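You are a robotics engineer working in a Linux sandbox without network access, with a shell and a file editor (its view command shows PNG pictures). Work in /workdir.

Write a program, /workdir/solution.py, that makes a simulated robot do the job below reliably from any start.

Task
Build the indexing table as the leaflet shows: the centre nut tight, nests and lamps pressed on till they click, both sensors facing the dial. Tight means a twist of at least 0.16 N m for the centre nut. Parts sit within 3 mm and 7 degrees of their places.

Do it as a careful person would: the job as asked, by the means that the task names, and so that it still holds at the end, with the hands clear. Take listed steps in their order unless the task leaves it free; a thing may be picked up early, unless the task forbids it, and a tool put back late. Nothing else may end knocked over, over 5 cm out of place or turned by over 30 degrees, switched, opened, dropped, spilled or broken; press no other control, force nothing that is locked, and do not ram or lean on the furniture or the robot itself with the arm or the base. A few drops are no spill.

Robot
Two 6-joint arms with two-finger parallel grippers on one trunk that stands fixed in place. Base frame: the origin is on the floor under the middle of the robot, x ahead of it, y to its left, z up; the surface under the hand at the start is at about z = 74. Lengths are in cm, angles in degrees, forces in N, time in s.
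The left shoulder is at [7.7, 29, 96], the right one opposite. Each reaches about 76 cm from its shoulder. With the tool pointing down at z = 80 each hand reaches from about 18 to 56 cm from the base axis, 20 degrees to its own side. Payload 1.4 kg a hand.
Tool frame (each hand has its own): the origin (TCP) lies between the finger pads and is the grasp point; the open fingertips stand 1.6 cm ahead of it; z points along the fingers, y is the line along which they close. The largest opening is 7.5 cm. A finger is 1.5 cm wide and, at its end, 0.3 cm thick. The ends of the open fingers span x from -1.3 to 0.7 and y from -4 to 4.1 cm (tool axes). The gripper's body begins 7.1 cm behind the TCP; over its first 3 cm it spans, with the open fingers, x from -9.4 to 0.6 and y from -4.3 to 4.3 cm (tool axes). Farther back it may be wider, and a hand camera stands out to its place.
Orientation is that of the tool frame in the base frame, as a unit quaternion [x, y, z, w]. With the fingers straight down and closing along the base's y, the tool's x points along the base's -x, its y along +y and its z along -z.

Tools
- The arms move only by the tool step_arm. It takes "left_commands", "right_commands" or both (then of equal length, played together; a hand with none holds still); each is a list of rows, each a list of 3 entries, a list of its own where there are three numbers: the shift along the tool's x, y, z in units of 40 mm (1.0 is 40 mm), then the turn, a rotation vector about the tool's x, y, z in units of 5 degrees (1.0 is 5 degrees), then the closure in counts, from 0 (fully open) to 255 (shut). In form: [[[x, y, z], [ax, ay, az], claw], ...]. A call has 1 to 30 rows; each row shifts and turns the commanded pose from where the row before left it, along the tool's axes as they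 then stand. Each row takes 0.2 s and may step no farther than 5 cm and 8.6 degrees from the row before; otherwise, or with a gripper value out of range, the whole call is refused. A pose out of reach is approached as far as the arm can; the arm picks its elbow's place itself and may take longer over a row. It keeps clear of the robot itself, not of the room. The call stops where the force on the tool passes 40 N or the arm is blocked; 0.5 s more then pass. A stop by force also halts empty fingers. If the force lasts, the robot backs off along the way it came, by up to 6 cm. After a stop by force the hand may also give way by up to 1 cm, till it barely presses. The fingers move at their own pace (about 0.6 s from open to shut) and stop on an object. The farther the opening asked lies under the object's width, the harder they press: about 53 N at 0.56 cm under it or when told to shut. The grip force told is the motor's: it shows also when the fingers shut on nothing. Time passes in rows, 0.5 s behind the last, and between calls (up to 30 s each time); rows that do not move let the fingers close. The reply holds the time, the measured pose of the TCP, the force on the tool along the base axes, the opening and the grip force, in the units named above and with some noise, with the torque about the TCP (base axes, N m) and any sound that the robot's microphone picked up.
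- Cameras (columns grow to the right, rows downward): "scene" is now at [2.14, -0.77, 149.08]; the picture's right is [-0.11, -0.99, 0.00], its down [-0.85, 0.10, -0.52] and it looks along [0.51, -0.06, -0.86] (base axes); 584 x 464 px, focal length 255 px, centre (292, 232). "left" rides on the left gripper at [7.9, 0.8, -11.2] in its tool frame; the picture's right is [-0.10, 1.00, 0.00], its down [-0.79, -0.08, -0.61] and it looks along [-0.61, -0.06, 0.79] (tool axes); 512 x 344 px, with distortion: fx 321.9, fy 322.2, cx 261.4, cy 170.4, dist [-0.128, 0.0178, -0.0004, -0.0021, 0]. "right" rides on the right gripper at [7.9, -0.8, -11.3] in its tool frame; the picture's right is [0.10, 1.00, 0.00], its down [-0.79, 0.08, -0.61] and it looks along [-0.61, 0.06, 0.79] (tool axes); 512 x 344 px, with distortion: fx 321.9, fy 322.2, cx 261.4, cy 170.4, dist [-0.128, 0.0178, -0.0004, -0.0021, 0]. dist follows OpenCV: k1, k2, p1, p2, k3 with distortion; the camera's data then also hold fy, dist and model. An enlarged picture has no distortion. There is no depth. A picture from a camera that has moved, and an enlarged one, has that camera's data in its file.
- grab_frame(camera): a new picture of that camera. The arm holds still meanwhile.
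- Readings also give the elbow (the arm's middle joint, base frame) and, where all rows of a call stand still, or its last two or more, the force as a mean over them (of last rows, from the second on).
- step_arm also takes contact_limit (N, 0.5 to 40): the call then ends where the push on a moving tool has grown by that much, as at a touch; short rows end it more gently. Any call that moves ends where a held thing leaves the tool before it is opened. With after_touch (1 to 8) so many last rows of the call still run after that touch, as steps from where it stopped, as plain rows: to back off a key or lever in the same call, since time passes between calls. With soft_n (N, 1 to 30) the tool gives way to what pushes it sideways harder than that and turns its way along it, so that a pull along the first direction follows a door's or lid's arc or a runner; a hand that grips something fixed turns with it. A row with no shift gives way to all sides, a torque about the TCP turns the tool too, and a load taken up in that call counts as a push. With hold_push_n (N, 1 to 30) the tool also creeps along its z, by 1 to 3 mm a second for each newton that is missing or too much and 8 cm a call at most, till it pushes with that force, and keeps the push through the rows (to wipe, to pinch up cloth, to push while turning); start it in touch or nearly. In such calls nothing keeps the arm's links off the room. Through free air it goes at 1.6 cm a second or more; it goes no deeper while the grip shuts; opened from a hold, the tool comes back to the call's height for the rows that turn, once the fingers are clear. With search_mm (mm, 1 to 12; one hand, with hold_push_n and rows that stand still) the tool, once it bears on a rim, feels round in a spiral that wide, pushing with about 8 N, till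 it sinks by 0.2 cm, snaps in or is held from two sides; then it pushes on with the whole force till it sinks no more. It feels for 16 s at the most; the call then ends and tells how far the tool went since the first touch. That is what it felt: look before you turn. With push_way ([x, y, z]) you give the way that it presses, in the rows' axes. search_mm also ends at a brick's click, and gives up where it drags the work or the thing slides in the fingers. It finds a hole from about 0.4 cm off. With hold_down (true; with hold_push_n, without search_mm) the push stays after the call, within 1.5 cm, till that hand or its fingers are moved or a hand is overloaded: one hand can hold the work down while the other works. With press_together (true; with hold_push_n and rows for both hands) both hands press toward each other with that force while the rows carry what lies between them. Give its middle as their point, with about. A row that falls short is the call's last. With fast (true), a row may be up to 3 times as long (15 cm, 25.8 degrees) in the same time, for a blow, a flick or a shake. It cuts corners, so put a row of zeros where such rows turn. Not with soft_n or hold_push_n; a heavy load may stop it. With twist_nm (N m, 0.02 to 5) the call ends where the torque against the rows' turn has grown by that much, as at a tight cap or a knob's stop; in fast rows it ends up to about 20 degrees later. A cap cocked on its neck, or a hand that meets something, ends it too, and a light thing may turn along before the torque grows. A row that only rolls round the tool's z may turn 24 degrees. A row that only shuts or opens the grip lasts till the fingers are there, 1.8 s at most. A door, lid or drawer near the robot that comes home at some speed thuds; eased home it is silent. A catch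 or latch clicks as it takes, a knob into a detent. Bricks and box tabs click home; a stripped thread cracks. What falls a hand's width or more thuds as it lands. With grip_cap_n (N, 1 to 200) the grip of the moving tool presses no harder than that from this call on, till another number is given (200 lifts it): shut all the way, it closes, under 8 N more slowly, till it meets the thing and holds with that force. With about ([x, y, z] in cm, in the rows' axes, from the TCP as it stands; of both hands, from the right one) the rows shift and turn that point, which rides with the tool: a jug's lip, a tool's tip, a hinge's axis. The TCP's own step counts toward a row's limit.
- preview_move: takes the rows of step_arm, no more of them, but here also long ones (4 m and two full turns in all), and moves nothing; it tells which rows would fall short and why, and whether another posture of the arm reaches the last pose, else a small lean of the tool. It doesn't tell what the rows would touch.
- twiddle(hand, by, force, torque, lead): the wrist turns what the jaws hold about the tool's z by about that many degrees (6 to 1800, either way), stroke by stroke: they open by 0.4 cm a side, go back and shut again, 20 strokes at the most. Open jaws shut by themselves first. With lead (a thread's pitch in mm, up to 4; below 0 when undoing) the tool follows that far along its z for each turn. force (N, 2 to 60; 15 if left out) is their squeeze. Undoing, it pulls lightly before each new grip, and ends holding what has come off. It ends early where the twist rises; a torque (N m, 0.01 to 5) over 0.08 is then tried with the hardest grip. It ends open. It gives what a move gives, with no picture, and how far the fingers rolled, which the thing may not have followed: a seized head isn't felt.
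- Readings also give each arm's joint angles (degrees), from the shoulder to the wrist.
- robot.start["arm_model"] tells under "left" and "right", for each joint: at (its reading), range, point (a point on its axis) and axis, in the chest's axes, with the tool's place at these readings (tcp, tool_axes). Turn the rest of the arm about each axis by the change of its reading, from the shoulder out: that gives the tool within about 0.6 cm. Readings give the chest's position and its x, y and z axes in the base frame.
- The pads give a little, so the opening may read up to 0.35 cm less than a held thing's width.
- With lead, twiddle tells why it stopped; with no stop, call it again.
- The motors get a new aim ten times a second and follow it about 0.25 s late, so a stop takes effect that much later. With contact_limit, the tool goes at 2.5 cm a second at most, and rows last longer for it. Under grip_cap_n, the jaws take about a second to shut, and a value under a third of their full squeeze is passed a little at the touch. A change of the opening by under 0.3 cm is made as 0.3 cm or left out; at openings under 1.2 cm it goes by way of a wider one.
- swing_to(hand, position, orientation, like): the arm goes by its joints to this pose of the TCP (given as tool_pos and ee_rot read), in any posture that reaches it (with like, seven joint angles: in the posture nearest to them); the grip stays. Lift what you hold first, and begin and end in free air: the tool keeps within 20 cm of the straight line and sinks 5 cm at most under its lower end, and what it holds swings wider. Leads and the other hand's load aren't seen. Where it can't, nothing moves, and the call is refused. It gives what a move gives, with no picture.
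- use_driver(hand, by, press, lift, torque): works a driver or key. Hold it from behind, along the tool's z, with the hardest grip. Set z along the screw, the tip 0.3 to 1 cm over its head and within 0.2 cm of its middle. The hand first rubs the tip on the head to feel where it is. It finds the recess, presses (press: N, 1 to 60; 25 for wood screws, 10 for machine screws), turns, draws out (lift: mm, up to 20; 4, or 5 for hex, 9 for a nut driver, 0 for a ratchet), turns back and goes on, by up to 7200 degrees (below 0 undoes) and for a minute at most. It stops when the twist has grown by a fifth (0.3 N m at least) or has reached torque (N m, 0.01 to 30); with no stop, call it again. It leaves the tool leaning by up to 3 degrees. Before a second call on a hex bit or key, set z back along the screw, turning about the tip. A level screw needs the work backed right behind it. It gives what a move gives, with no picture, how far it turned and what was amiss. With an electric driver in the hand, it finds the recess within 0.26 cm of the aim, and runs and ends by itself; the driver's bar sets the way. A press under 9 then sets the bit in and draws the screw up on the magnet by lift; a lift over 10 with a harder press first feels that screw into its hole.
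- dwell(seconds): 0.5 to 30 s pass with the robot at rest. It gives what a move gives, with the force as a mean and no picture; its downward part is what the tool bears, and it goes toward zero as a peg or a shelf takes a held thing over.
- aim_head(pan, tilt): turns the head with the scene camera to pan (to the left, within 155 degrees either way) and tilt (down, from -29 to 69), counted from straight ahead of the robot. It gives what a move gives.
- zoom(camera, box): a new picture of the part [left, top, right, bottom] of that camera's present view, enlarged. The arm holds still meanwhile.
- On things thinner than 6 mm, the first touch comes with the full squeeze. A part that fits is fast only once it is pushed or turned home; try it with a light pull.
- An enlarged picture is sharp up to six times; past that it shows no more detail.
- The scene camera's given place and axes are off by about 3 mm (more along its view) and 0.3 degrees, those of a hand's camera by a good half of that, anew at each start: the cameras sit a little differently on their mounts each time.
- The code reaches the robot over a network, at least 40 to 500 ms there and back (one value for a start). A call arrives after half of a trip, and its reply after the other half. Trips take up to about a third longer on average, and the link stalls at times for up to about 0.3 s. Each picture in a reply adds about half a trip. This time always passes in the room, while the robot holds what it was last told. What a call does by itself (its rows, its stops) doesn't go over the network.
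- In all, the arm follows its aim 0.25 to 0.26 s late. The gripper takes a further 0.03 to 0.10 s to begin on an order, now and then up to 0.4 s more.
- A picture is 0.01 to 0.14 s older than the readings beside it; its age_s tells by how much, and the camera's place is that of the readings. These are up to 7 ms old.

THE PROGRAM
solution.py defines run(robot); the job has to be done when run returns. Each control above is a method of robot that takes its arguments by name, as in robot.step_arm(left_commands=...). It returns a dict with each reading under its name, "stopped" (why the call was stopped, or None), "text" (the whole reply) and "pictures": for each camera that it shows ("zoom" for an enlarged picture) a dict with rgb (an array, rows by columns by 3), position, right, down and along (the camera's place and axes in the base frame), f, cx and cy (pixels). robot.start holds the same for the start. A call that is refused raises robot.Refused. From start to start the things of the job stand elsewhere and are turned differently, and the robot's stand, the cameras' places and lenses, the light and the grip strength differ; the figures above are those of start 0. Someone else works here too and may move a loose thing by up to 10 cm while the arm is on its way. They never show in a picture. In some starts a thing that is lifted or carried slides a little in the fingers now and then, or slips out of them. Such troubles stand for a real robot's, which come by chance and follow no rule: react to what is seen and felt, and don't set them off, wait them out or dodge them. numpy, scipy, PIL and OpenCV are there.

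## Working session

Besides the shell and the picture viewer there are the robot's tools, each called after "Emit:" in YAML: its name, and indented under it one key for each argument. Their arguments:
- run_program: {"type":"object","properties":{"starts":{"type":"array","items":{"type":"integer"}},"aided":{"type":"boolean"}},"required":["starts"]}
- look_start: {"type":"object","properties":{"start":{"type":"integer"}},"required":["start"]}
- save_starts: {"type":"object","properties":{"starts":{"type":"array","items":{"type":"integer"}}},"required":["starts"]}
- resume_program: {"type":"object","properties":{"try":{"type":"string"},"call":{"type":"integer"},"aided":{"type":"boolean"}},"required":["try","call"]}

Start 0 reads:
time_s: 0.0
left_tool_pos: [30.57, 13.51, 100.28]
left_ee_rot: [0.002, 1.0, 0.001, 0.002]
left_wrist_force: [-0.7, 0.8, -0.5]
left_torque: [-0.01, 0.0, -0.03]
left_finger_gap: 7.5
left_finger_force: 0.0
left_joint angles: [29.8, 13.5, 0.0, 84.2, 82.1, 90.2, 29.5]
left_elbow: [13.11, 25.9, 121.68]
right_tool_pos: [27.67, -44.14, 100.04]
right_ee_rot: [0.002, 1.0, -0.006, 0.0]
right_wrist_force: [0.3, 0.1, -0.2]
right_torque: [-0.03, -0.01, -0.01]
right_finger_gap: 7.5
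right_finger_force: 0.1
right_joint angles: [-28.1, 5.2, 0.0, 94.6, 79.9, 90.7, -27.9]
right_elbow: [9.9, -32.09, 122.29]
chest position: [-0.0, -0.01, 96.0]
chest axes: [[1.0, -0.0004, 0.0], [0.0004, 1.0, 0.0], [0.0, 0.0, 1.0]]
head pan, tilt: [-6.5, 59.0]
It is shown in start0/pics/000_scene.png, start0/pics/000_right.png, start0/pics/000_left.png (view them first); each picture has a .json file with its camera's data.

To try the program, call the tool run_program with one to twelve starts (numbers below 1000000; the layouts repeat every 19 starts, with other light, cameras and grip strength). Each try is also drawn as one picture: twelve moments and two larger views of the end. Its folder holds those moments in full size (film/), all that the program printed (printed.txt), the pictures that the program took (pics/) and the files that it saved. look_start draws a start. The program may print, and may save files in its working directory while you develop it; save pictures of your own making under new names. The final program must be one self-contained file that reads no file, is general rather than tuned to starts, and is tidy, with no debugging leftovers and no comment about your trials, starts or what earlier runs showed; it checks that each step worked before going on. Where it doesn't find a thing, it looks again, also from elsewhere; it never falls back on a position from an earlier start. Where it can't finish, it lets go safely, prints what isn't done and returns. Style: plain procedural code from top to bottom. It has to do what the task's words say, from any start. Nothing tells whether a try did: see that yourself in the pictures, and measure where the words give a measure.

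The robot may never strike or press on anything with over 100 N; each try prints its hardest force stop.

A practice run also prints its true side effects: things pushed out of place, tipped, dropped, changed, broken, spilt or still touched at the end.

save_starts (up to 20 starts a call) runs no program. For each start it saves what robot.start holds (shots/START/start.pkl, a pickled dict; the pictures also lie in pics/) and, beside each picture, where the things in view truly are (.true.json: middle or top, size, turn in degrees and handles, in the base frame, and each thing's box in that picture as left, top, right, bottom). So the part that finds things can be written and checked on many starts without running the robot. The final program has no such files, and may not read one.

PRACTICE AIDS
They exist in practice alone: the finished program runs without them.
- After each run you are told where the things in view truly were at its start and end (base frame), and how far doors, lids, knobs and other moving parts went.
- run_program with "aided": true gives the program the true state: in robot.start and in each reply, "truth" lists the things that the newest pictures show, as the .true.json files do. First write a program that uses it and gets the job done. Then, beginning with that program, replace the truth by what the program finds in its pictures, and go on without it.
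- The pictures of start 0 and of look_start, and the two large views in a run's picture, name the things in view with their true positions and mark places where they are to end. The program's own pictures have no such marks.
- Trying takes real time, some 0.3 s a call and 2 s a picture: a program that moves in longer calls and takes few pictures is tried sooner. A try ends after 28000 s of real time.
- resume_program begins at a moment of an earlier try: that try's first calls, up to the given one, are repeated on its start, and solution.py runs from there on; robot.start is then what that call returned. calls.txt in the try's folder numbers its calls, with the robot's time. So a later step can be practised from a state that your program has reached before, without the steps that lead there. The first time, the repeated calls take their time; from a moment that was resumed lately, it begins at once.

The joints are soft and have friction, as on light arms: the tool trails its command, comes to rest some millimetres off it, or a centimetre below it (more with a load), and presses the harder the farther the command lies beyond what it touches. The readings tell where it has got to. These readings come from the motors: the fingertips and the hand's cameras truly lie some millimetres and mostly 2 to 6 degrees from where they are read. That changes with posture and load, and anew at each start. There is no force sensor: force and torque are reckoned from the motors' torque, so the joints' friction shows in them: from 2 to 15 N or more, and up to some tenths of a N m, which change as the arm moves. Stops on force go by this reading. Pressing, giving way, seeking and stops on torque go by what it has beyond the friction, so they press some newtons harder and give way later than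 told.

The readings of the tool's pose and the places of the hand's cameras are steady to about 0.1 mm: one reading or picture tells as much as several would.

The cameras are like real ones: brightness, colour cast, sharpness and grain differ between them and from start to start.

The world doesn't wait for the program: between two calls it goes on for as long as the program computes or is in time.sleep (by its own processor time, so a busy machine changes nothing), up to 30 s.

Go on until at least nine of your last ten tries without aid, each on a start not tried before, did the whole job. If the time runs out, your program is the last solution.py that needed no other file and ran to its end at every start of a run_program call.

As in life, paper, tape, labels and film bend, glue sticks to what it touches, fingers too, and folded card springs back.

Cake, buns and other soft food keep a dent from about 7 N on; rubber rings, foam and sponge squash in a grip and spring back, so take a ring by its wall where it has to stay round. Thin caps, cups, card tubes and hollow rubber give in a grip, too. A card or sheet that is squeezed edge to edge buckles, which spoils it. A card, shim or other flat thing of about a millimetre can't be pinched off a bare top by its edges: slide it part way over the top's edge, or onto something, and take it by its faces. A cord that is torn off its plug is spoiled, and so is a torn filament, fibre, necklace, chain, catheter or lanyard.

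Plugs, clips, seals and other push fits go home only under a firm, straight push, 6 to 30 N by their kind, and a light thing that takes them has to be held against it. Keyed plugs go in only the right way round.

```bash
cd /workdir; ls -laR . | head -50; cat start0/pics/*.json
```

```text
.:
total 16
drwxr-xr-x  4 agent agent 4096 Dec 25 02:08 .
drwxr-xr-x 22 root  root  4096 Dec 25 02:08 ..
drwxr-xr-x  2 agent agent 4096 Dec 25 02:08 pics
drwxr-xr-x  3 agent agent 4096 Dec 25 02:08 start0

./pics:
total 8
drwxr-xr-x 2 agent agent 4096 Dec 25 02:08 .
drwxr-xr-x 4 agent agent 4096 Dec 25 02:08 ..

./start0:
total 12
drwxr-xr-x 3 agent agent 4096 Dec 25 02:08 .
drwxr-xr-x 4 agent agent 4096 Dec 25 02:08 ..
drwxr-xr-x 2 agent agent 4096 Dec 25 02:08 pics

./start0/pics:
total 840
drwxr-xr-x 2 agent agent   4096 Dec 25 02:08 .
drwxr-xr-x 3 agent agent   4096 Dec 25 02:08 ..
-rw-r--r-- 1 agent agent    274 Jan  1  1970 000_left.json
-rw-r--r-- 1 agent agent 227630 Jan  1  1970 000_left.png
-rw-r--r-- 1 agent agent    276 Jan  1  1970 000_right.json
-rw-r--r-- 1 agent agent 259789 Jan  1  1970 000_right.png
-rw-r--r-- 1 agent agent    195 Jan  1  1970 000_scene.json
-rw-r--r-- 1 agent agent 345316 Jan  1  1970 000_scene.png
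{"position": [22.56, 14.29, 111.4], "right": [0.1026, 0.9947, 0.003], "down": [0.7839, -0.0827, 0.6154], "along": [0.6124, -0.0608, -0.7883], "f": 321.9, "cx": 261.4, "cy": 170.4, "fy": 322.2, "dist": [-0.128, 0.0178, -0.0004, -0.0021, 0], "model": "radial", "age_s": 0.037}{"position": [19.76, -44.79, 111.27], "right": [-0.0935, 0.9955, -0.0124], "down": [0.7875, 0.0815, 0.611], "along": [0.6093, 0.0474, -0.7915], "f": 321.9, "cx": 261.4, "cy": 170.4, "fy": 322.2, "dist": [-0.128, 0.0178, -0.0004, -0.0021, 0], "model": "radial", "age_s": 0.026}{"position": [2.14, -0.77, 149.08], "right": [-0.1143, -0.9934, 0.0], "down": [-0.8512, 0.098, -0.5156], "along": [0.5122, -0.0589, -0.8568], "f": 255.3, "cx": 292.0, "cy": 232.0, "age_s": 0.034}
```

View /workdir/start0/pics/000_scene.png

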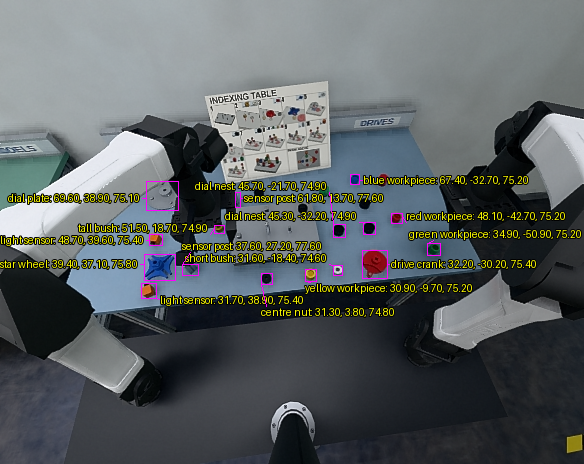

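View /workdir/start0/pics/000_right.png

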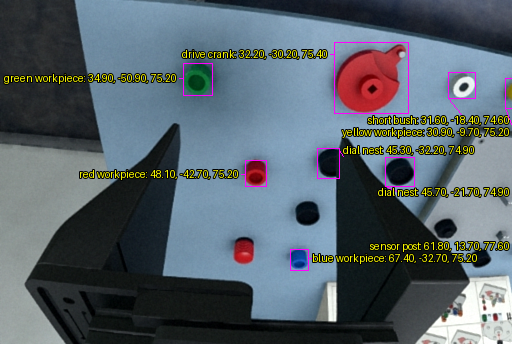

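View /workdir/start0/pics/000_left.png

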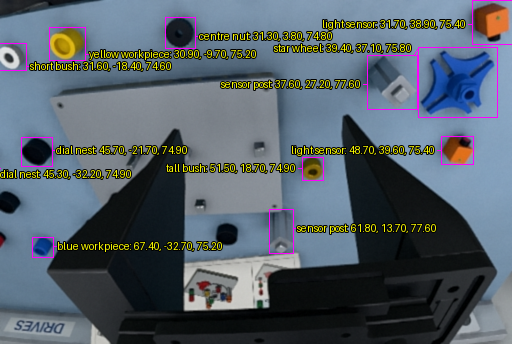

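Emit:
save_starts:
  starts: [0,1,2,3,4,5,6,7,8,9,10,11,12,13,14,15,16,17,18]

```text
shots/0: start.pkl, pics/000_scene.true.json, pics/000_right.true.json, pics/000_left.true.json
shots/1: start.pkl, pics/000_scene.true.json, pics/000_right.true.json, pics/000_left.true.json
shots/2: start.pkl, pics/000_scene.true.json, pics/000_right.true.json, pics/000_left.true.json
shots/3: start.pkl, pics/000_scene.true.json, pics/000_right.true.json, pics/000_left.true.json
shots/4: start.pkl, pics/000_scene.true.json, pics/000_right.true.json, pics/000_left.true.json
shots/5: start.pkl, pics/000_scene.true.json, pics/000_right.true.json, pics/000_left.true.json
shots/6: start.pkl, pics/000_scene.true.json, pics/000_right.true.json, pics/000_left.true.json
shots/7: start.pkl, pics/000_scene.true.json, pics/000_right.true.json, pics/000_left.true.json
shots/8: start.pkl, pics/000_scene.true.json, pics/000_right.true.json, pics/000_left.true.json
shots/9: start.pkl, pics/000_scene.true.json, pics/000_right.true.json, pics/000_left.true.json
shots/10: start.pkl, pics/000_scene.true.json, pics/000_right.true.json, pics/000_left.true.json
shots/11: start.pkl, pics/000_scene.true.json, pics/000_right.true.json, pics/000_left.true.json
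shots/12: start.pkl, pics/000_scene.true.json, pics/000_right.true.json, pics/000_left.true.json
shots/13: start.pkl, pics/000_scene.true.json, pics/000_right.true.json, pics/000_left.true.json
shots/14: start.pkl, pics/000_scene.true.json, pics/000_right.true.json, pics/000_left.true.json
shots/15: start.pkl, pics/000_scene.true.json, pics/000_right.true.json, pics/000_left.true.json
shots/16: start.pkl, pics/000_scene.true.json, pics/000_right.true.json, pics/000_left.true.json
shots/17: start.pkl, pics/000_scene.true.json, pics/000_right.true.json, pics/000_left.true.json
shots/18: start.pkl, pics/000_scene.true.json, pics/000_right.true.json, pics/000_left.true.json
```

```bash
cd /workdir; ls -R shots | head -30; cat shots/0/pics/*scene*.true.json; nproc; free -g; python3 -c "import cv2,scipy,numpy,sys;print(cv2.__version__,scipy.__version__,numpy.__version__,sys.version)"; pip list 2>/dev/null
```

```text
shots:
0
1
10
11
12
13
14
15
16
17
18
2
3
4
5
6
7
8
9

shots/0:
pics
start.pkl

shots/0/pics:
000_left.json
000_left.png
000_left.true.json
000_right.json
{"time_s": 0.0, "things": [{"name": "short bush", "centre": [31.6, -18.4, 74.6], "size": [2.8, 2.8, 1.2], "yaw": 41.0, "tilt": 0, "foot_top_z": [74.0, 75.2], "box": [333, 265, 342, 275]}, {"name": "tall bush", "centre": [51.5, 18.7, 74.9], "size": [2.8, 2.8, 1.8], "yaw": -76.0, "tilt": 0, "foot_top_z": [74.0, 75.8], "box": [214, 225, 224, 233]}, {"name": "drive crank", "centre": [32.2, -30.2, 75.4], "size": [9.5, 7.5, 2.8], "yaw": 146.0, "tilt": 0, "foot_top_z": [74.0, 76.8], "box": [362, 250, 387, 278]}, {"name": "star wheel", "centre": [39.4, 37.1, 75.8], "size": [8.0, 8.0, 3.6], "yaw": 179.0, "tilt": 0, "foot_top_z": [74.0, 77.6], "box": [144, 254, 175, 280]}, {"name": "dial plate", "centre": [69.6, 38.9, 75.1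], "size": [14.8, 14.8, 2.2], "yaw": -157.0, "tilt": 0, "foot_top_z": [74.0, 76.2], "box": [146, 181, 178, 210]}, {"name": "red workpiece", "centre": [48.1, -42.7, 75.2], "size": [3.0, 3.0, 2.4], "yaw": -153.0, "tilt": 0, "foot_top_z": [74.0, 76.4], "box": [391, 213, 402, 223]}, {"name": "yellow workpiece", "centre": [30.9, -9.7, 75.2], "size": [3.0, 3.0, 2.4], "yaw": 45.0, "tilt": 0, "foot_top_z": [74.0, 76.4], "box": [305, 269, 316, 281]}, {"name": "green workpiece", "centre": [34.9, -50.9, 75.2], "size": [3.0, 3.0, 2.4], "yaw": 61.0, "tilt": 0, "foot_top_z": [74.0, 76.4], "box": [427, 243, 440, 255]}, {"name": "blue workpiece", "centre": [67.4, -32.7, 75.2], "size": [3.0, 3.0, 2.4], "yaw": -131.0, "tilt": 0, "foot_top_z": [74.0, 76.4], "box": [350, 174, 359, 184]}, {"name": "sensor post", "centre": [37.6, 27.2, 77.6], "size": [2.8, 2.8, 7.2], "yaw": 137.0, "tilt": 0, "foot_top_z": [74.0, 81.2], "box": [182, 264, 198, 275]}, {"name": "light sensor", "centre": [48.7, 39.6, 75.4], "size": [2.6, 3.5, 2.8], "yaw": -104.0, "tilt": 0, "foot_top_z": [74.0, 76.8], "box": [149, 234, 162, 245]}, {"name": "sensor post", "centre": [61.8, 13.7, 77.6], "size": [2.8, 2.8, 7.2], "yaw": -41.0, "tilt": 0, "foot_top_z": [74.0, 81.2], "box": [235, 192, 240, 207]}, {"name": "light sensor", "centre": [31.7, 38.9, 75.4], "size": [2.6, 3.5, 2.8], "yaw": 109.0, "tilt": 0, "foot_top_z": [74.0, 76.8], "box": [141, 283, 156, 298]}, {"name": "centre nut", "centre": [31.3, 3.8, 74.8], "size": [3.0, 3.0, 1.6], "yaw": 169.0, "tilt": 0, "foot_top_z": [74.0, 75.6], "box": [261, 273, 272, 284]}, {"name": "dial nest", "centre": [45.3, -32.2, 74.9], "size": [3.8, 3.8, 1.9], "yaw": 119.0, "tilt": 0, "foot_top_z": [74.0, 75.9], "box": [363, 222, 375, 234]}, {"name": "dial nest", "centre": [45.7, -21.7, 74.9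], "size": [3.8, 3.8, 1.9], "yaw": 49.0, "tilt": 0, "foot_top_z": [74.0, 75.9], "box": [333, 224, 345, 237]}]}2
               total        used        free      shared  buff/cache   available
Mem:               3           0           3           0           0           3
Swap:              0           0           0
4.12.0 1.16.1 2.3.5 3.13.15 (main, Aug  5 2026, 12:25:43) [GCC 15.3.0]
```

```bash
cd /workdir; cat > solution.py <<'EOF'
import numpy as np, cv2
def run(robot):
    s = robot.start
    print({k:(v if k not in('pictures',) else list(v)) for k,v in s.items()})
    r = robot.zoom(camera="scene", box=[200,75,335,185])
    print(r['text'])
    print({k:(v if k!='rgb' else v.shape) for k,v in r['pictures']['zoom'].items()})
    for b in ([200,75,270,135],[265,75,335,135],[205,125,275,185],[265,120,335,180]):
        r = robot.zoom(camera="scene", box=b)
    r = robot.zoom(camera="scene", box=[220,190,340,280])
EOF
python3 -c "
import pickle
s=pickle.load(open('shots/0/start.pkl','rb'))
for k,v in s.items():
    if k!='pictures': print(k,v)
"
```

```text
stopped None
text time_s: 0.0
left_tool_pos: [30.57, 13.51, 100.28]
left_ee_rot: [0.002, 1.0, 0.001, 0.002]
left_wrist_force: [-0.7, 0.8, -0.5]
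left_torque: [-0.01, 0.0, -0.03]
left_finger_gap: 7.5
left_finger_force: 0.0
left_joint angles: [29.8, 13.5, 0.0, 84.2, 82.1, 90.2, 29.5]
left_elbow: [13.11, 25.9, 121.68]
right_tool_pos: [27.67, -44.14, 100.04]
right_ee_rot: [0.002, 1.0, -0.006, 0.0]
right_wrist_force: [0.3, 0.1, -0.2]
right_torque: [-0.03, -0.01, -0.01]
right_finger_gap: 7.5
right_finger_force: 0.1
right_joint angles: [-28.1, 5.2, 0.0, 94.6, 79.9, 90.7, -27.9]
right_elbow: [9.9, -32.09, 122.29]
chest position: [-0.0, -0.01, 96.0]
chest axes: [[1.0, -0.0004, 0.0], [0.0004, 1.0, 0.0], [0.0, 0.0, 1.0]]
head pan, tilt: [-6.5, 59.0]
time_s 0.0
left_tool_pos [30.57, 13.51, 100.28]
left_ee_rot [0.002, 1.0, 0.001, 0.002]
left_wrist_force [-0.7, 0.8, -0.5]
left_torque [-0.01, 0.0, -0.03]
left_finger_gap 7.5
left_finger_force 0.0
left_joint angles [29.8, 13.5, 0.0, 84.2, 82.1, 90.2, 29.5]
left_elbow [13.11, 25.9, 121.68]
right_tool_pos [27.67, -44.14, 100.04]
right_ee_rot [0.002, 1.0, -0.006, 0.0]
right_wrist_force [0.3, 0.1, -0.2]
right_torque [-0.03, -0.01, -0.01]
right_finger_gap 7.5
right_finger_force 0.1
right_joint angles [-28.1, 5.2, 0.0, 94.6, 79.9, 90.7, -27.9]
right_elbow [9.9, -32.09, 122.29]
chest position [-0.0, -0.01, 96.0]
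chest axes [[1.0, -0.0004, 0.0], [0.0004, 1.0, 0.0], [0.0, 0.0, 1.0]]
head pan, tilt [-6.5, 59.0]
arm_model {'left': {'at': [29.76, 13.52, 0.0, 84.23, 82.12, 90.22, 29.48], 'range': [[-148.0, 173.0], [-88.0, 118.0], [0.0, 0.0], [2.0, 175.0], [-88.0, 88.0], [2.0, 178.0], [-118.0, 118.0]], 'point': [[6.0, 30.0, -4.09], [7.73, 29.0, 0.0], [7.73, 29.0, 0.0], [13.09, 25.94, 25.67], [34.87, 13.49, 28.31], [38.31, 11.52, 20.92], [34.9, 13.49, 17.38]], 'axis': [[0.0, 0.0, -1.0], [0.4964, 0.8681, 0.0], [0.0, 0.0, 0.0], [0.4964, 0.8681, 0.0], [0.4964, 0.8681, 0.0], [0.8681, -0.4964, 0.0023], [-0.0039, -0.0022, 1.0]], 'slides': [False, False, False, False, False, False, False], 'tcp': [30.55, 13.54, 4.26], 'tool_axes': [[-1.0, 0.005, -0.0039], [0.005, 1.0, 0.0022], [0.0039, 0.0022, -1.0]]}, 'right': {'at': [-28.07, 5.17, 0.0, 94.6, 79.93, 90.66, -27.87], 'range': [[-148.0, 173.0], [-88.0, 118.0], [0.0, 0.0], [2.0, 175.0], [-88.0, 88.0], [2.0, 178.0], [-118.0, 118.0]], 'point': [[6.0, -30.0, -4.09], [7.77, -30.94, 0.0], [7.77, -30.94, 0.0], [9.87, -32.06, 26.29], [32.07, -43.9, 28.05], [35.59, -45.78, 20.67], [32.1, -43.97, 17.12]], 'axis': [[0.0, 0.0, 1.0], [0.4706, 0.8823, 0.0], [0.0, 0.0, 0.0], [0.4706, 0.8823, 0.0], [0.4706, 0.8823, 0.0], [-0.8823, 0.4706, -0.0052], [-0.0008, -0.0126, -0.9999]], 'slides': [False, False, False, False, False, False, False], 'tcp': [27.69, -44.12, 4.02], 'tool_axes': [[-1.0, 0.0035, 0.0008], [0.0035, 0.9999, -0.0126], [-0.0008, -0.0126, -0.9999]]}}
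```

Emit:
run_program:
  starts: [0]
  aided: true

```text
start 0: the program ran to its end; ended at 1 s after 6 calls; force stops 0; side effects: none; picture: runs/002_start0/film.png
truly, at the start (base frame, cm): short bush middle [31.6, -18.4, 74.6], turned 41.0 degrees; tall bush middle [51.5, 18.7, 74.9], turned -76.0 degrees; drive crank middle [32.2, -30.2, 75.4], turned 146.0 degrees; star wheel middle [39.4, 37.1, 75.8], turned 179.0 degrees; dial plate middle [69.6, 38.9, 75.1], turned -157.0 degrees; red workpiece middle [48.1, -42.7, 75.2], turned -153.0 degrees; yellow workpiece middle [30.9, -9.7, 75.2], turned 45.0 degrees; green workpiece middle [34.9, -50.9, 75.2], turned 61.0 degrees; blue workpiece middle [67.4, -32.7, 75.2], turned -131.0 degrees; sensor post middle [37.6, 27.2, 77.6], turned 137.0 degrees; light sensor middle [48.7, 39.6, 75.4], turned -104.0 degrees; sensor post middle [61.8, 13.7, 77.6], turned -41.0 degrees; light sensor middle [31.7, 38.9, 75.4], turned 109.0 degrees; centre nut middle [31.3, 3.8, 74.8], turned 169.0 degrees; dial nest middle [45.3, -32.2, 74.9], turned 119.0 degrees; dial nest middle [45.7, -21.7, 74.9], turned 49.0 degrees
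truly, at the end (base frame, cm): short bush middle [31.6, -18.4, 74.6], turned 41.0 degrees; tall bush middle [51.5, 18.7, 74.9], turned -76.0 degrees; drive crank middle [32.2, -30.2, 75.4], turned 146.0 degrees; star wheel middle [39.4, 37.1, 75.8], turned 179.0 degrees; dial plate middle [69.6, 38.9, 75.1], turned -157.0 degrees; red workpiece middle [48.1, -42.7, 75.2], turned -153.0 degrees; yellow workpiece middle [30.9, -9.7, 75.2], turned 45.0 degrees; green workpiece middle [34.9, -50.9, 75.2], turned 61.0 degrees; blue workpiece middle [67.4, -32.7, 75.2], turned -131.0 degrees; sensor post middle [37.6, 27.2, 77.6], turned 137.0 degrees; light sensor middle [48.7, 39.6, 75.4], turned -104.0 degrees; sensor post middle [61.8, 13.7, 77.6], turned -41.0 degrees; light sensor middle [31.7, 38.9, 75.4], turned 109.0 degrees; centre nut middle [31.3, 3.8, 74.8], turned 169.0 degrees; dial nest middle [45.3, -32.2, 74.9], turned 119.0 degrees; dial nest middle [45.7, -21.7, 74.9], turned 49.0 degrees
39.6, 75.4], 'size': [2.6, 3.5, 2.8], 'yaw': -104.0, 'tilt': 0, 'foot_top_z': [74.0, 76.8]}, {'name': 'sensor post', 'centre': [61.8, 13.7, 77.6], 'size': [2.8, 2.8, 7.2], 'yaw': -41.0, 'tilt': 0, 'foot_top_z': [74.0, 81.2]}, {'name': 'light sensor', 'centre': [31.7, 38.9, 75.4], 'size': [2.6, 3.5, 2.8], 'yaw': 109.0, 'tilt': 0, 'foot_top_z': [74.0, 76.8]}, {'name': 'centre nut', 'centre': [31.3, 3.8, 74.8], 'size': [3.0, 3.0, 1.6], 'yaw': 169.0, 'tilt': 0, 'foot_top_z': [74.0, 75.6]}, {'name': 'dial nest', 'centre': [45.3, -32.2, 74.9], 'size': [3.8, 3.8, 1.9], 'yaw': 119.0, 'tilt': 0, 'foot_top_z': [74.0, 75.9]}, {'name': 'dial nest', 'centre': [45.7, -21.7, 74.9], 'size': [3.8, 3.8, 1.9], 'yaw': 49.0, 'tilt': 0, 'foot_top_z': [74.0, 75.9]}], 'pictures': ['scene', 'right',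 'left'], 'arm_model': {'left': {'at': [29.76, 13.52, 0.0, 84.23, 82.12, 90.22, 29.48], 'range': [[-148.0, 173.0], [-88.0, 118.0], [0.0, 0.0], [2.0, 175.0], [-88.0, 88.0], [2.0, 178.0], [-118.0, 118.0]], 'point': [[6.0, 30.0, -4.09], [7.73, 29.0, 0.0], [7.73, 29.0, 0.0], [13.09, 25.94, 25.67], [34.87, 13.49, 28.31], [38.31, 11.52, 20.92], [34.9, 13.49, 17.38]], 'axis': [[0.0, 0.0, -1.0], [0.4964, 0.8681, 0.0], [0.0, 0.0, 0.0], [0.4964, 0.8681, 0.0], [0.4964, 0.8681, 0.0], [0.8681, -0.4964, 0.0023], [-0.0039, -0.0022, 1.0]], 'slides': [False, False, False, False, False, False, False], 'tcp': [30.55, 13.54, 4.26], 'tool_axes': [[-1.0, 0.005, -0.0039], [0.005, 1.0, 0.0022], [0.0039, 0.0022, -1.0]]}, 'right': {'at': [-28.07, 5.17, 0.0, 94.6, 79.93, 90.66, -27.87], 'range': [[-148.0, 173.0], [-88.0, 118.0], [0.0, 0.0], [2.0, 175.0], [-88.0, 88.0], [2.0, 178.0], [-118.0, 118.0]], 'point': [[6.0, -30.0, -4.09], [7.77, -30.94, 0.0], [7.77, -30.94, 0.0], [9.87, -32.06, 26.29], [32.07, -43.9, 28.05], [35.59, -45.78, 20.67], [32.1, -43.97, 17.12]], 'axis': [[0.0, 0.0, 1.0], [0.4706, 0.8823, 0.0], [0.0, 0.0, 0.0], [0.4706, 0.8823, 0.0], [0.4706, 0.8823, 0.0], [-0.8823, 0.4706, -0.0052], [-0.0008, -0.0126, -0.9999]], 'slides': [False, False, False, False, False, False, False], 'tcp': [27.69, -44.12, 4.02], 'tool_axes': [[-1.0, 0.0035, 0.0008], [0.0035, 0.9999, -0.0126], [-0.0008, -0.0126, -0.9999]]}}}
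4.22 times; it has an f, cx and cy of its own
{'position': array([  2.14,  -0.77, 149.08]), 'right': array([-0.1139, -0.9935,  0.    ]), 'down': array([-0.8512,  0.0976, -0.5156]), 'along': array([ 0.5123, -0.0588, -0.8568]), 'f': 1076.8, 'cx': 395.3, 'cy': 662.3, 'age_s': 0.047, 'rgb': (464, 584, 3)}
```

```bash
cd /workdir; ls -R runs; cat runs/002_start0/calls.txt
```

```text
runs:
002_start0

runs/002_start0:
calls.txt
film
film.png
pics
printed.txt
solution.py

runs/002_start0/film:
00_0s.png
01_0s.png
02_0s.png
03_0s.png
04_0s.png
05_0s.png
06_1s.png
07_1s.png
08_1s.png
09_1s.png
10_1s.png
11_1s.png

runs/002_start0/pics:
000_left.json
000_left.png
000_right.json
000_right.png
000_scene.json
000_scene.png
001_zoom.json
001_zoom.png
002_zoom.json
002_zoom.png
003_zoom.json
003_zoom.png
004_zoom.json
004_zoom.png
005_zoom.json
005_zoom.png
006_zoom.json
006_zoom.png
1 0.1 s zoom
2 0.3 s zoom
3 0.4 s zoom
4 0.6 s zoom
5 0.8 s zoom
6 1.0 s zoom
```

View /workdir/runs/002_start0/pics/001_zoom.png

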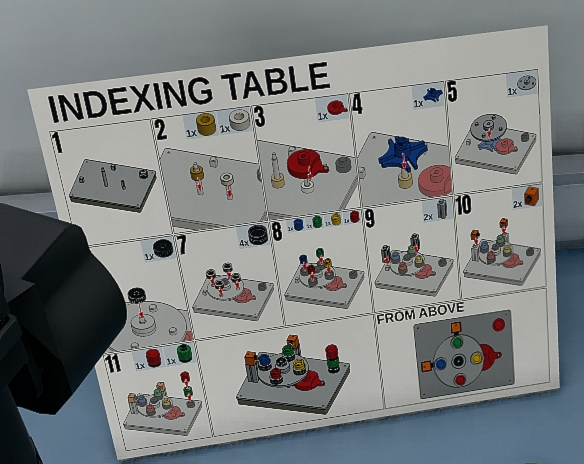

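View /workdir/runs/002_start0/film.png

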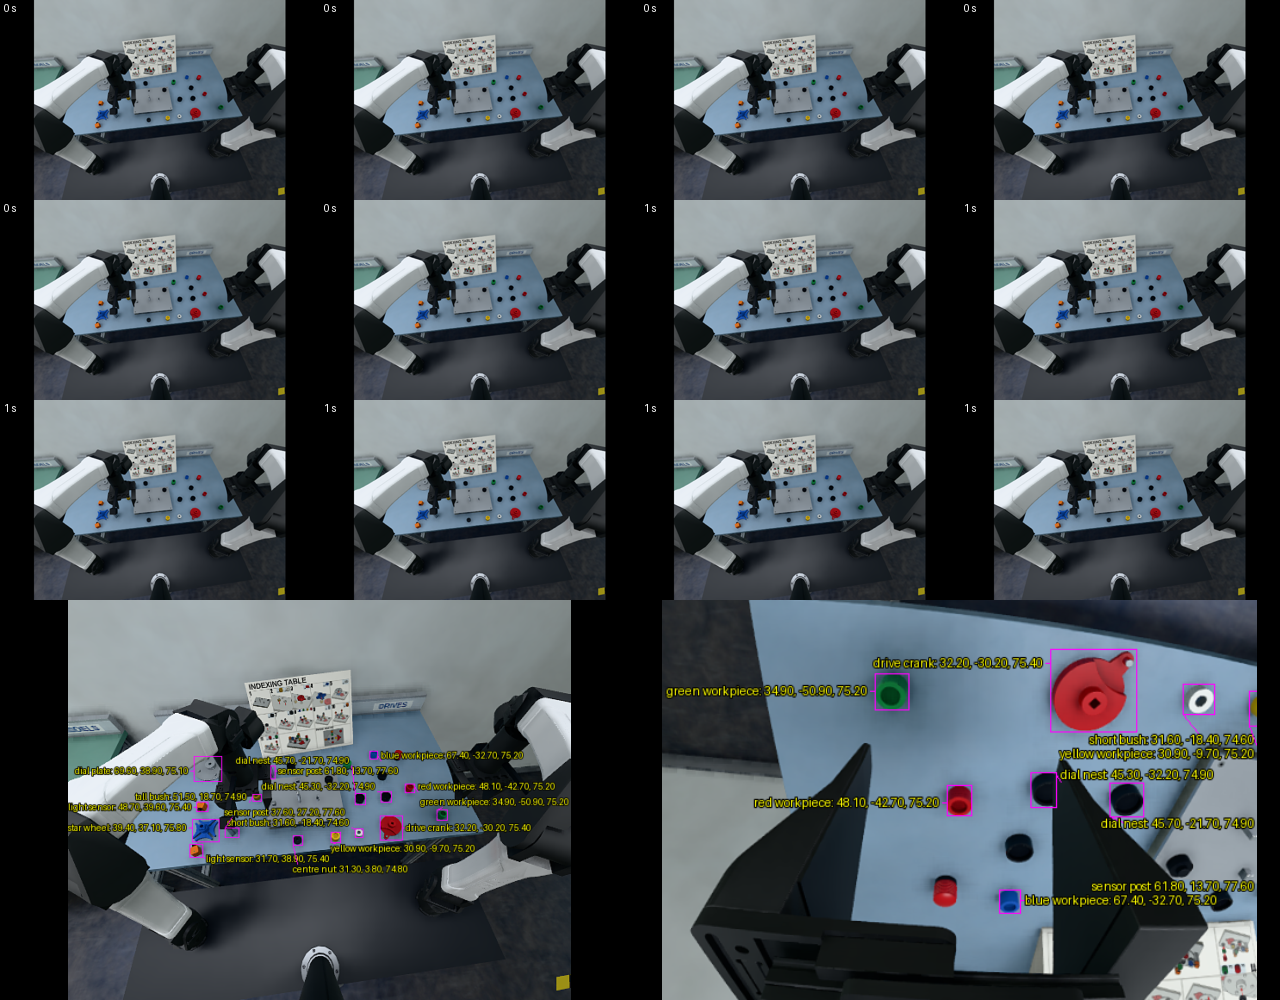

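```bash
cd /workdir; cat > mont.py <<'EOF'
import sys,cv2,numpy as np
# usage: mont.py out cols scale files...
out=sys.argv[1]; cols=int(sys.argv[2]); sc=float(sys.argv[3]); fs=sys.argv[4:]
ims=[cv2.imread(f) for f in fs]
ims=[cv2.resize(i,None,fx=sc,fy=sc,interpolation=cv2.INTER_AREA if sc<1 else cv2.INTER_CUBIC) for i in ims]
h=max(i.shape[0] for i in ims); w=max(i.shape[1] for i in ims)
rows=(len(ims)+cols-1)//cols
M=np.zeros((rows*h,cols*w,3),np.uint8)
for k,i in enumerate(ims):
    r,c=divmod(k,cols); M[r*h:r*h+i.shape[0],c*w:c*w+i.shape[1]]=i
    p=fs[k].split('/'); lab=p[-1][:-4] if p[0]=='runs' else '/'.join(p[-3:])[:-4]
    cv2.putText(M,lab,(c*w+3,r*h+12),0,0.42,(0,255,255),1)
cv2.imwrite(out,M)
EOF
mkdir -p v; python3 mont.py v/a.png 2 1.5 runs/002_start0/pics/00[2-5]_zoom.png
```

```text
(no output)
```

View /workdir/v/a.png

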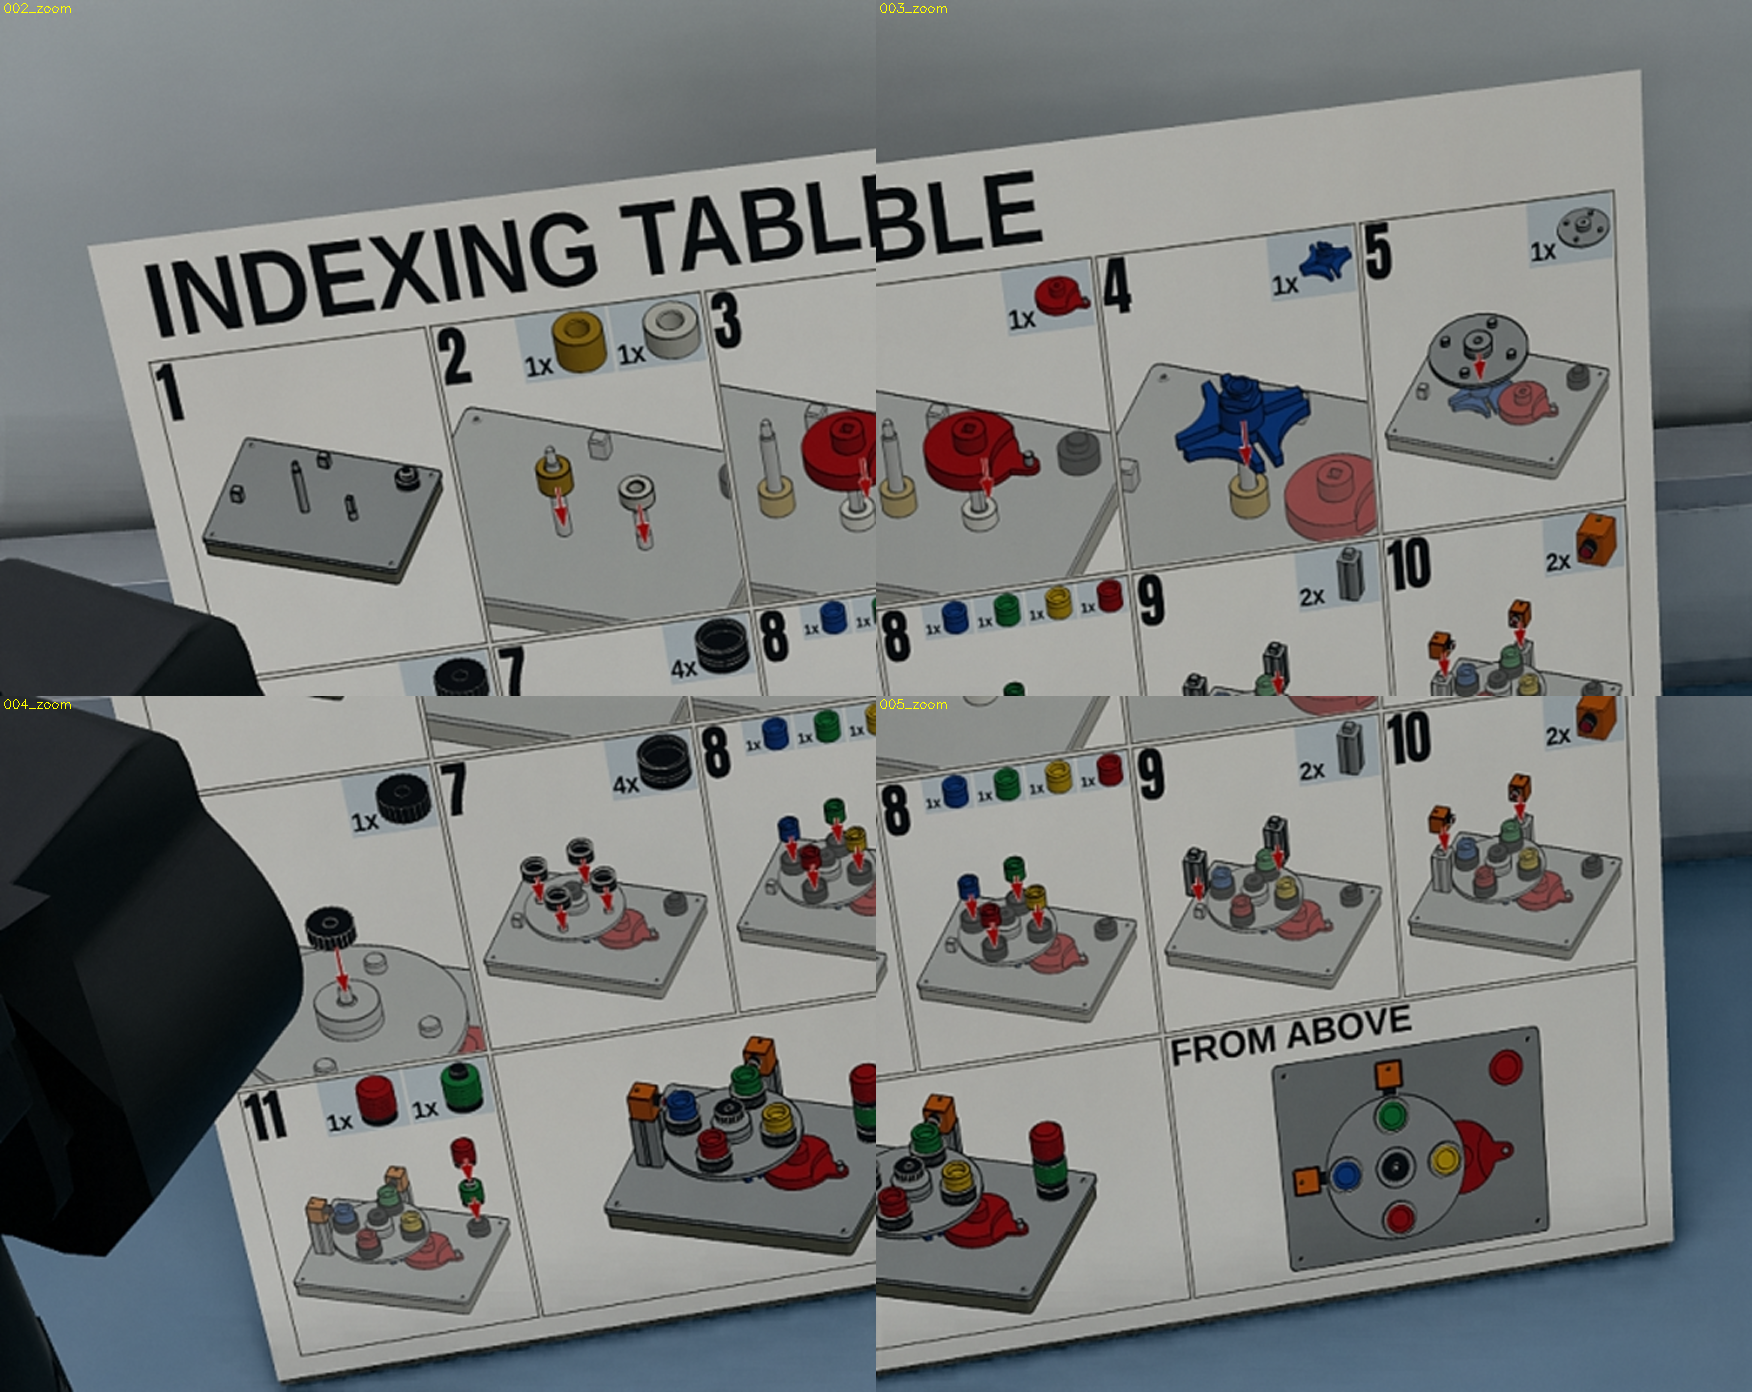

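```bash
cd /workdir; python3 - <<'EOF'
import cv2,numpy as np,pickle
ims=[]
for s in range(19):
    st=pickle.load(open(f'shots/{s}/start.pkl','rb'))
    im=st['pictures']['scene']['rgb'][50:330,70:510,::-1].copy()
    cv2.putText(im,str(s),(3,15),0,0.6,(0,255,255),2)
    ims.append(im)
    p=st['pictures']['scene']
    print(s,st['left_tool_pos'],st['right_tool_pos'],st['head pan, tilt'],np.round(p['position'],1),p['f'],st['pictures']['left']['f'],st['chest position'])
ims.append(ims[0]*0)
M=np.vstack([np.hstack(ims[i:i+4]) for i in range(0,20,4)])
cv2.imwrite('v/a.png',M)
EOF
python3 - <<'EOF'
import json,glob,collections,numpy as np
D=collections.defaultdict(list)
for s in range(19):
    seen={}
    for f in glob.glob(f'/workdir/shots/{s}/pics/*.true.json'):
        for t in json.load(open(f))['things']:
            seen[(t['name'],tuple(t['centre']))]=t
    for t in seen.values(): D[t['name']].append(t)
for n,l in D.items():
    c=np.array([t['centre'] for t in l])
    print(n,len(l),set(tuple(t['size']) for t in l),c.min(0),c.max(0),set(t['tilt'] for t in l), set(k for t in l for k in t))
EOF
```

```text
0 [30.57, 13.51, 100.28] [27.67, -44.14, 100.04] [-6.5, 59.0] [  2.1  -0.8 149.1] 255.3 321.9 [-0.0, -0.01, 96.0]
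1 [33.05, 21.54, 100.38] [26.47, -7.08, 100.28] [4.7, 58.9] [  2.2   0.6 149.1] 248.0 321.9 [-0.02, -0.0, 96.0]
2 [26.01, 8.52, 100.23] [25.89, -46.94, 100.04] [-6.1, 59.4] [  2.1  -0.7 149. ] 256.2 321.9 [-0.01, -0.01, 96.01]
3 [24.47, 48.27, 100.07] [27.75, -44.06, 100.02] [10.2, 52.7] [  2.7   1.3 149.8] 267.4 321.9 [0.01, -0.01, 96.0]
4 [24.82, 11.02, 103.27] [29.65, -15.08, 100.25] [0.3, 58.9] [  2.2   0.  149.1] 261.9 321.9 [0.01, 0.0, 96.01]
5 [27.64, 44.12, 99.99] [30.33, -13.96, 100.22] [-0.3, 53.3] [  2.8  -0.  149.8] 237.1 321.9 [0.0, -0.01, 96.0]
6 [27.16, 0.5, 100.41] [28.71, -26.98, 100.21] [-4.5, 59.0] [  2.2  -0.5 149.1] 239.3 321.9 [-0.01, 0.0, 96.01]
7 [26.64, 45.51, 99.98] [25.8, -46.93, 100.03] [1.7, 63.8] [  1.6   0.2 148.5] 286.8 321.9 [0.0, 0.0, 96.0]
8 [25.61, 9.03, 102.9] [26.4, -45.74, 99.87] [0.0, 55.4] [  2.6   0.  149.5] 294.6 321.9 [0.01, -0.01, 95.98]
9 [27.24, 2.56, 100.33] [33.23, -27.68, 100.28] [-3.8, 59.3] [  2.1  -0.4 149. ] 270.7 321.9 [0.0, 0.01, 95.99]
10 [29.68, 15.29, 100.21] [26.66, -45.36, 100.09] [-4.2, 68.7] [  1.   -0.4 148. ] 224.1 321.9 [0.01, 0.01, 96.0]
11 [30.05, 14.29, 100.18] [25.71, -47.12, 100.15] [2.5, 57.4] [  2.4   0.3 149.3] 252.2 321.9 [0.01, 0.01, 96.0]
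12 [30.1, 14.33, 100.36] [26.45, -45.81, 99.98] [-0.5, 50.0] [ 3.100e+00 -1.000e-01  1.502e+02] 235.8 321.9 [0.01, -0.01, 95.99]
13 [30.51, 25.07, 100.21] [29.49, -41.27, 99.89] [9.4, 63.8] [  1.5   1.  148.5] 277.9 321.9 [0.0, -0.01, 95.99]
14 [23.83, 48.83, 100.12] [28.34, -43.41, 99.94] [9.4, 54.0] [  2.6   1.2 149.7] 300.7 321.9 [-0.0, -0.0, 95.99]
15 [27.74, 44.2, 100.13] [29.26, -15.88, 100.25] [2.5, 60.2] [  2.    0.3 148.9] 285.1 321.9 [0.01, -0.01, 95.99]
16 [24.82, 11.11, 102.94] [27.24, -44.74, 99.98] [0.8, 58.1] [2.300e+00 1.000e-01 1.492e+02] 258.0 321.9 [0.01, -0.02, 96.01]
17 [25.1, 10.91, 103.26] [29.69, -14.89, 100.26] [2.7, 58.9] [  2.2   0.3 149.1] 224.0 321.9 [-0.01, -0.0, 96.02]
18 [32.42, 22.44, 100.25] [31.05, -11.94, 100.26] [13.1, 61.6] [  1.7   1.5 148.8] 245.5 321.9 [0.01, -0.0, 95.99]
short bush 19 {(2.8, 2.8, 1.2)} [ 30.2 -51.8  74.6] [62.8 19.  74.6] {0} {'yaw', 'foot_top_z', 'name', 'centre', 'box', 'tilt', 'size'}
tall bush 19 {(2.8, 2.8, 1.8)} [29.1 -7.8 74.9] [62.8 59.  74.9] {0} {'yaw', 'foot_top_z', 'name', 'centre', 'box', 'tilt', 'size'}
drive crank 19 {(9.5, 7.5, 2.8)} [ 30.7 -57.1  75.4] [73.4 -3.8 75.4] {0} {'yaw', 'foot_top_z', 'name', 'centre', 'box', 'tilt', 'size'}
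star wheel 19 {(8.0, 8.0, 3.6)} [29.9 14.2 75.8] [69.4 57.9 75.8] {0} {'yaw', 'foot_top_z', 'name', 'centre', 'box', 'tilt', 'size'}
dial plate 19 {(14.8, 14.8, 2.2)} [46.7 17.6 75.1] [69.6 45.2 75.1] {0} {'yaw', 'foot_top_z', 'name', 'centre', 'box', 'tilt', 'size'}
red workpiece 18 {(3.0, 3.0, 2.4)} [ 30.6 -55.6  75.2] [70.8 -4.3 75.2] {0} {'yaw', 'foot_top_z', 'name', 'centre', 'box', 'tilt', 'size'}
yellow workpiece 18 {(3.0, 3.0, 2.4)} [ 29.6 -49.3  75.2] [76.4 -9.7 75.2] {0} {'yaw', 'foot_top_z', 'name', 'centre', 'box', 'tilt', 'size'}
green workpiece 19 {(3.0, 3.0, 2.4)} [ 25.6 -50.9  75.2] [69.9 13.8 75.2] {0} {'yaw', 'foot_top_z', 'name', 'centre', 'box', 'tilt', 'size'}
blue workpiece 19 {(3.0, 3.0, 2.4)} [ 32.1 -49.1  75.2] [67.7 -5.2 75.2] {0} {'yaw', 'foot_top_z', 'name', 'centre', 'box', 'tilt', 'size'}
sensor post 38 {(2.8, 2.8, 7.2)} [30.4 13.2 77.6] [70.5 62.7 77.6] {0} {'yaw', 'foot_top_z', 'name', 'centre', 'box', 'tilt', 'size'}
light sensor 34 {(2.6, 3.5, 2.8)} [31.7  0.4 75.4] [71.1 56.3 75.4] {0} {'yaw', 'foot_top_z', 'name', 'centre', 'box', 'tilt', 'size'}
centre nut 18 {(3.0, 3.0, 1.6)} [30.3 -6.3 74.8] [63.5 57.2 74.8] {0} {'yaw', 'foot_top_z', 'name', 'centre', 'box', 'tilt', 'size'}
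dial nest 45 {(3.8, 3.8, 1.9)} [ 31.3 -58.8  74.9] [73.9 12.2 74.9] {0} {'yaw', 'foot_top_z', 'name', 'centre', 'box', 'tilt', 'size'}
```

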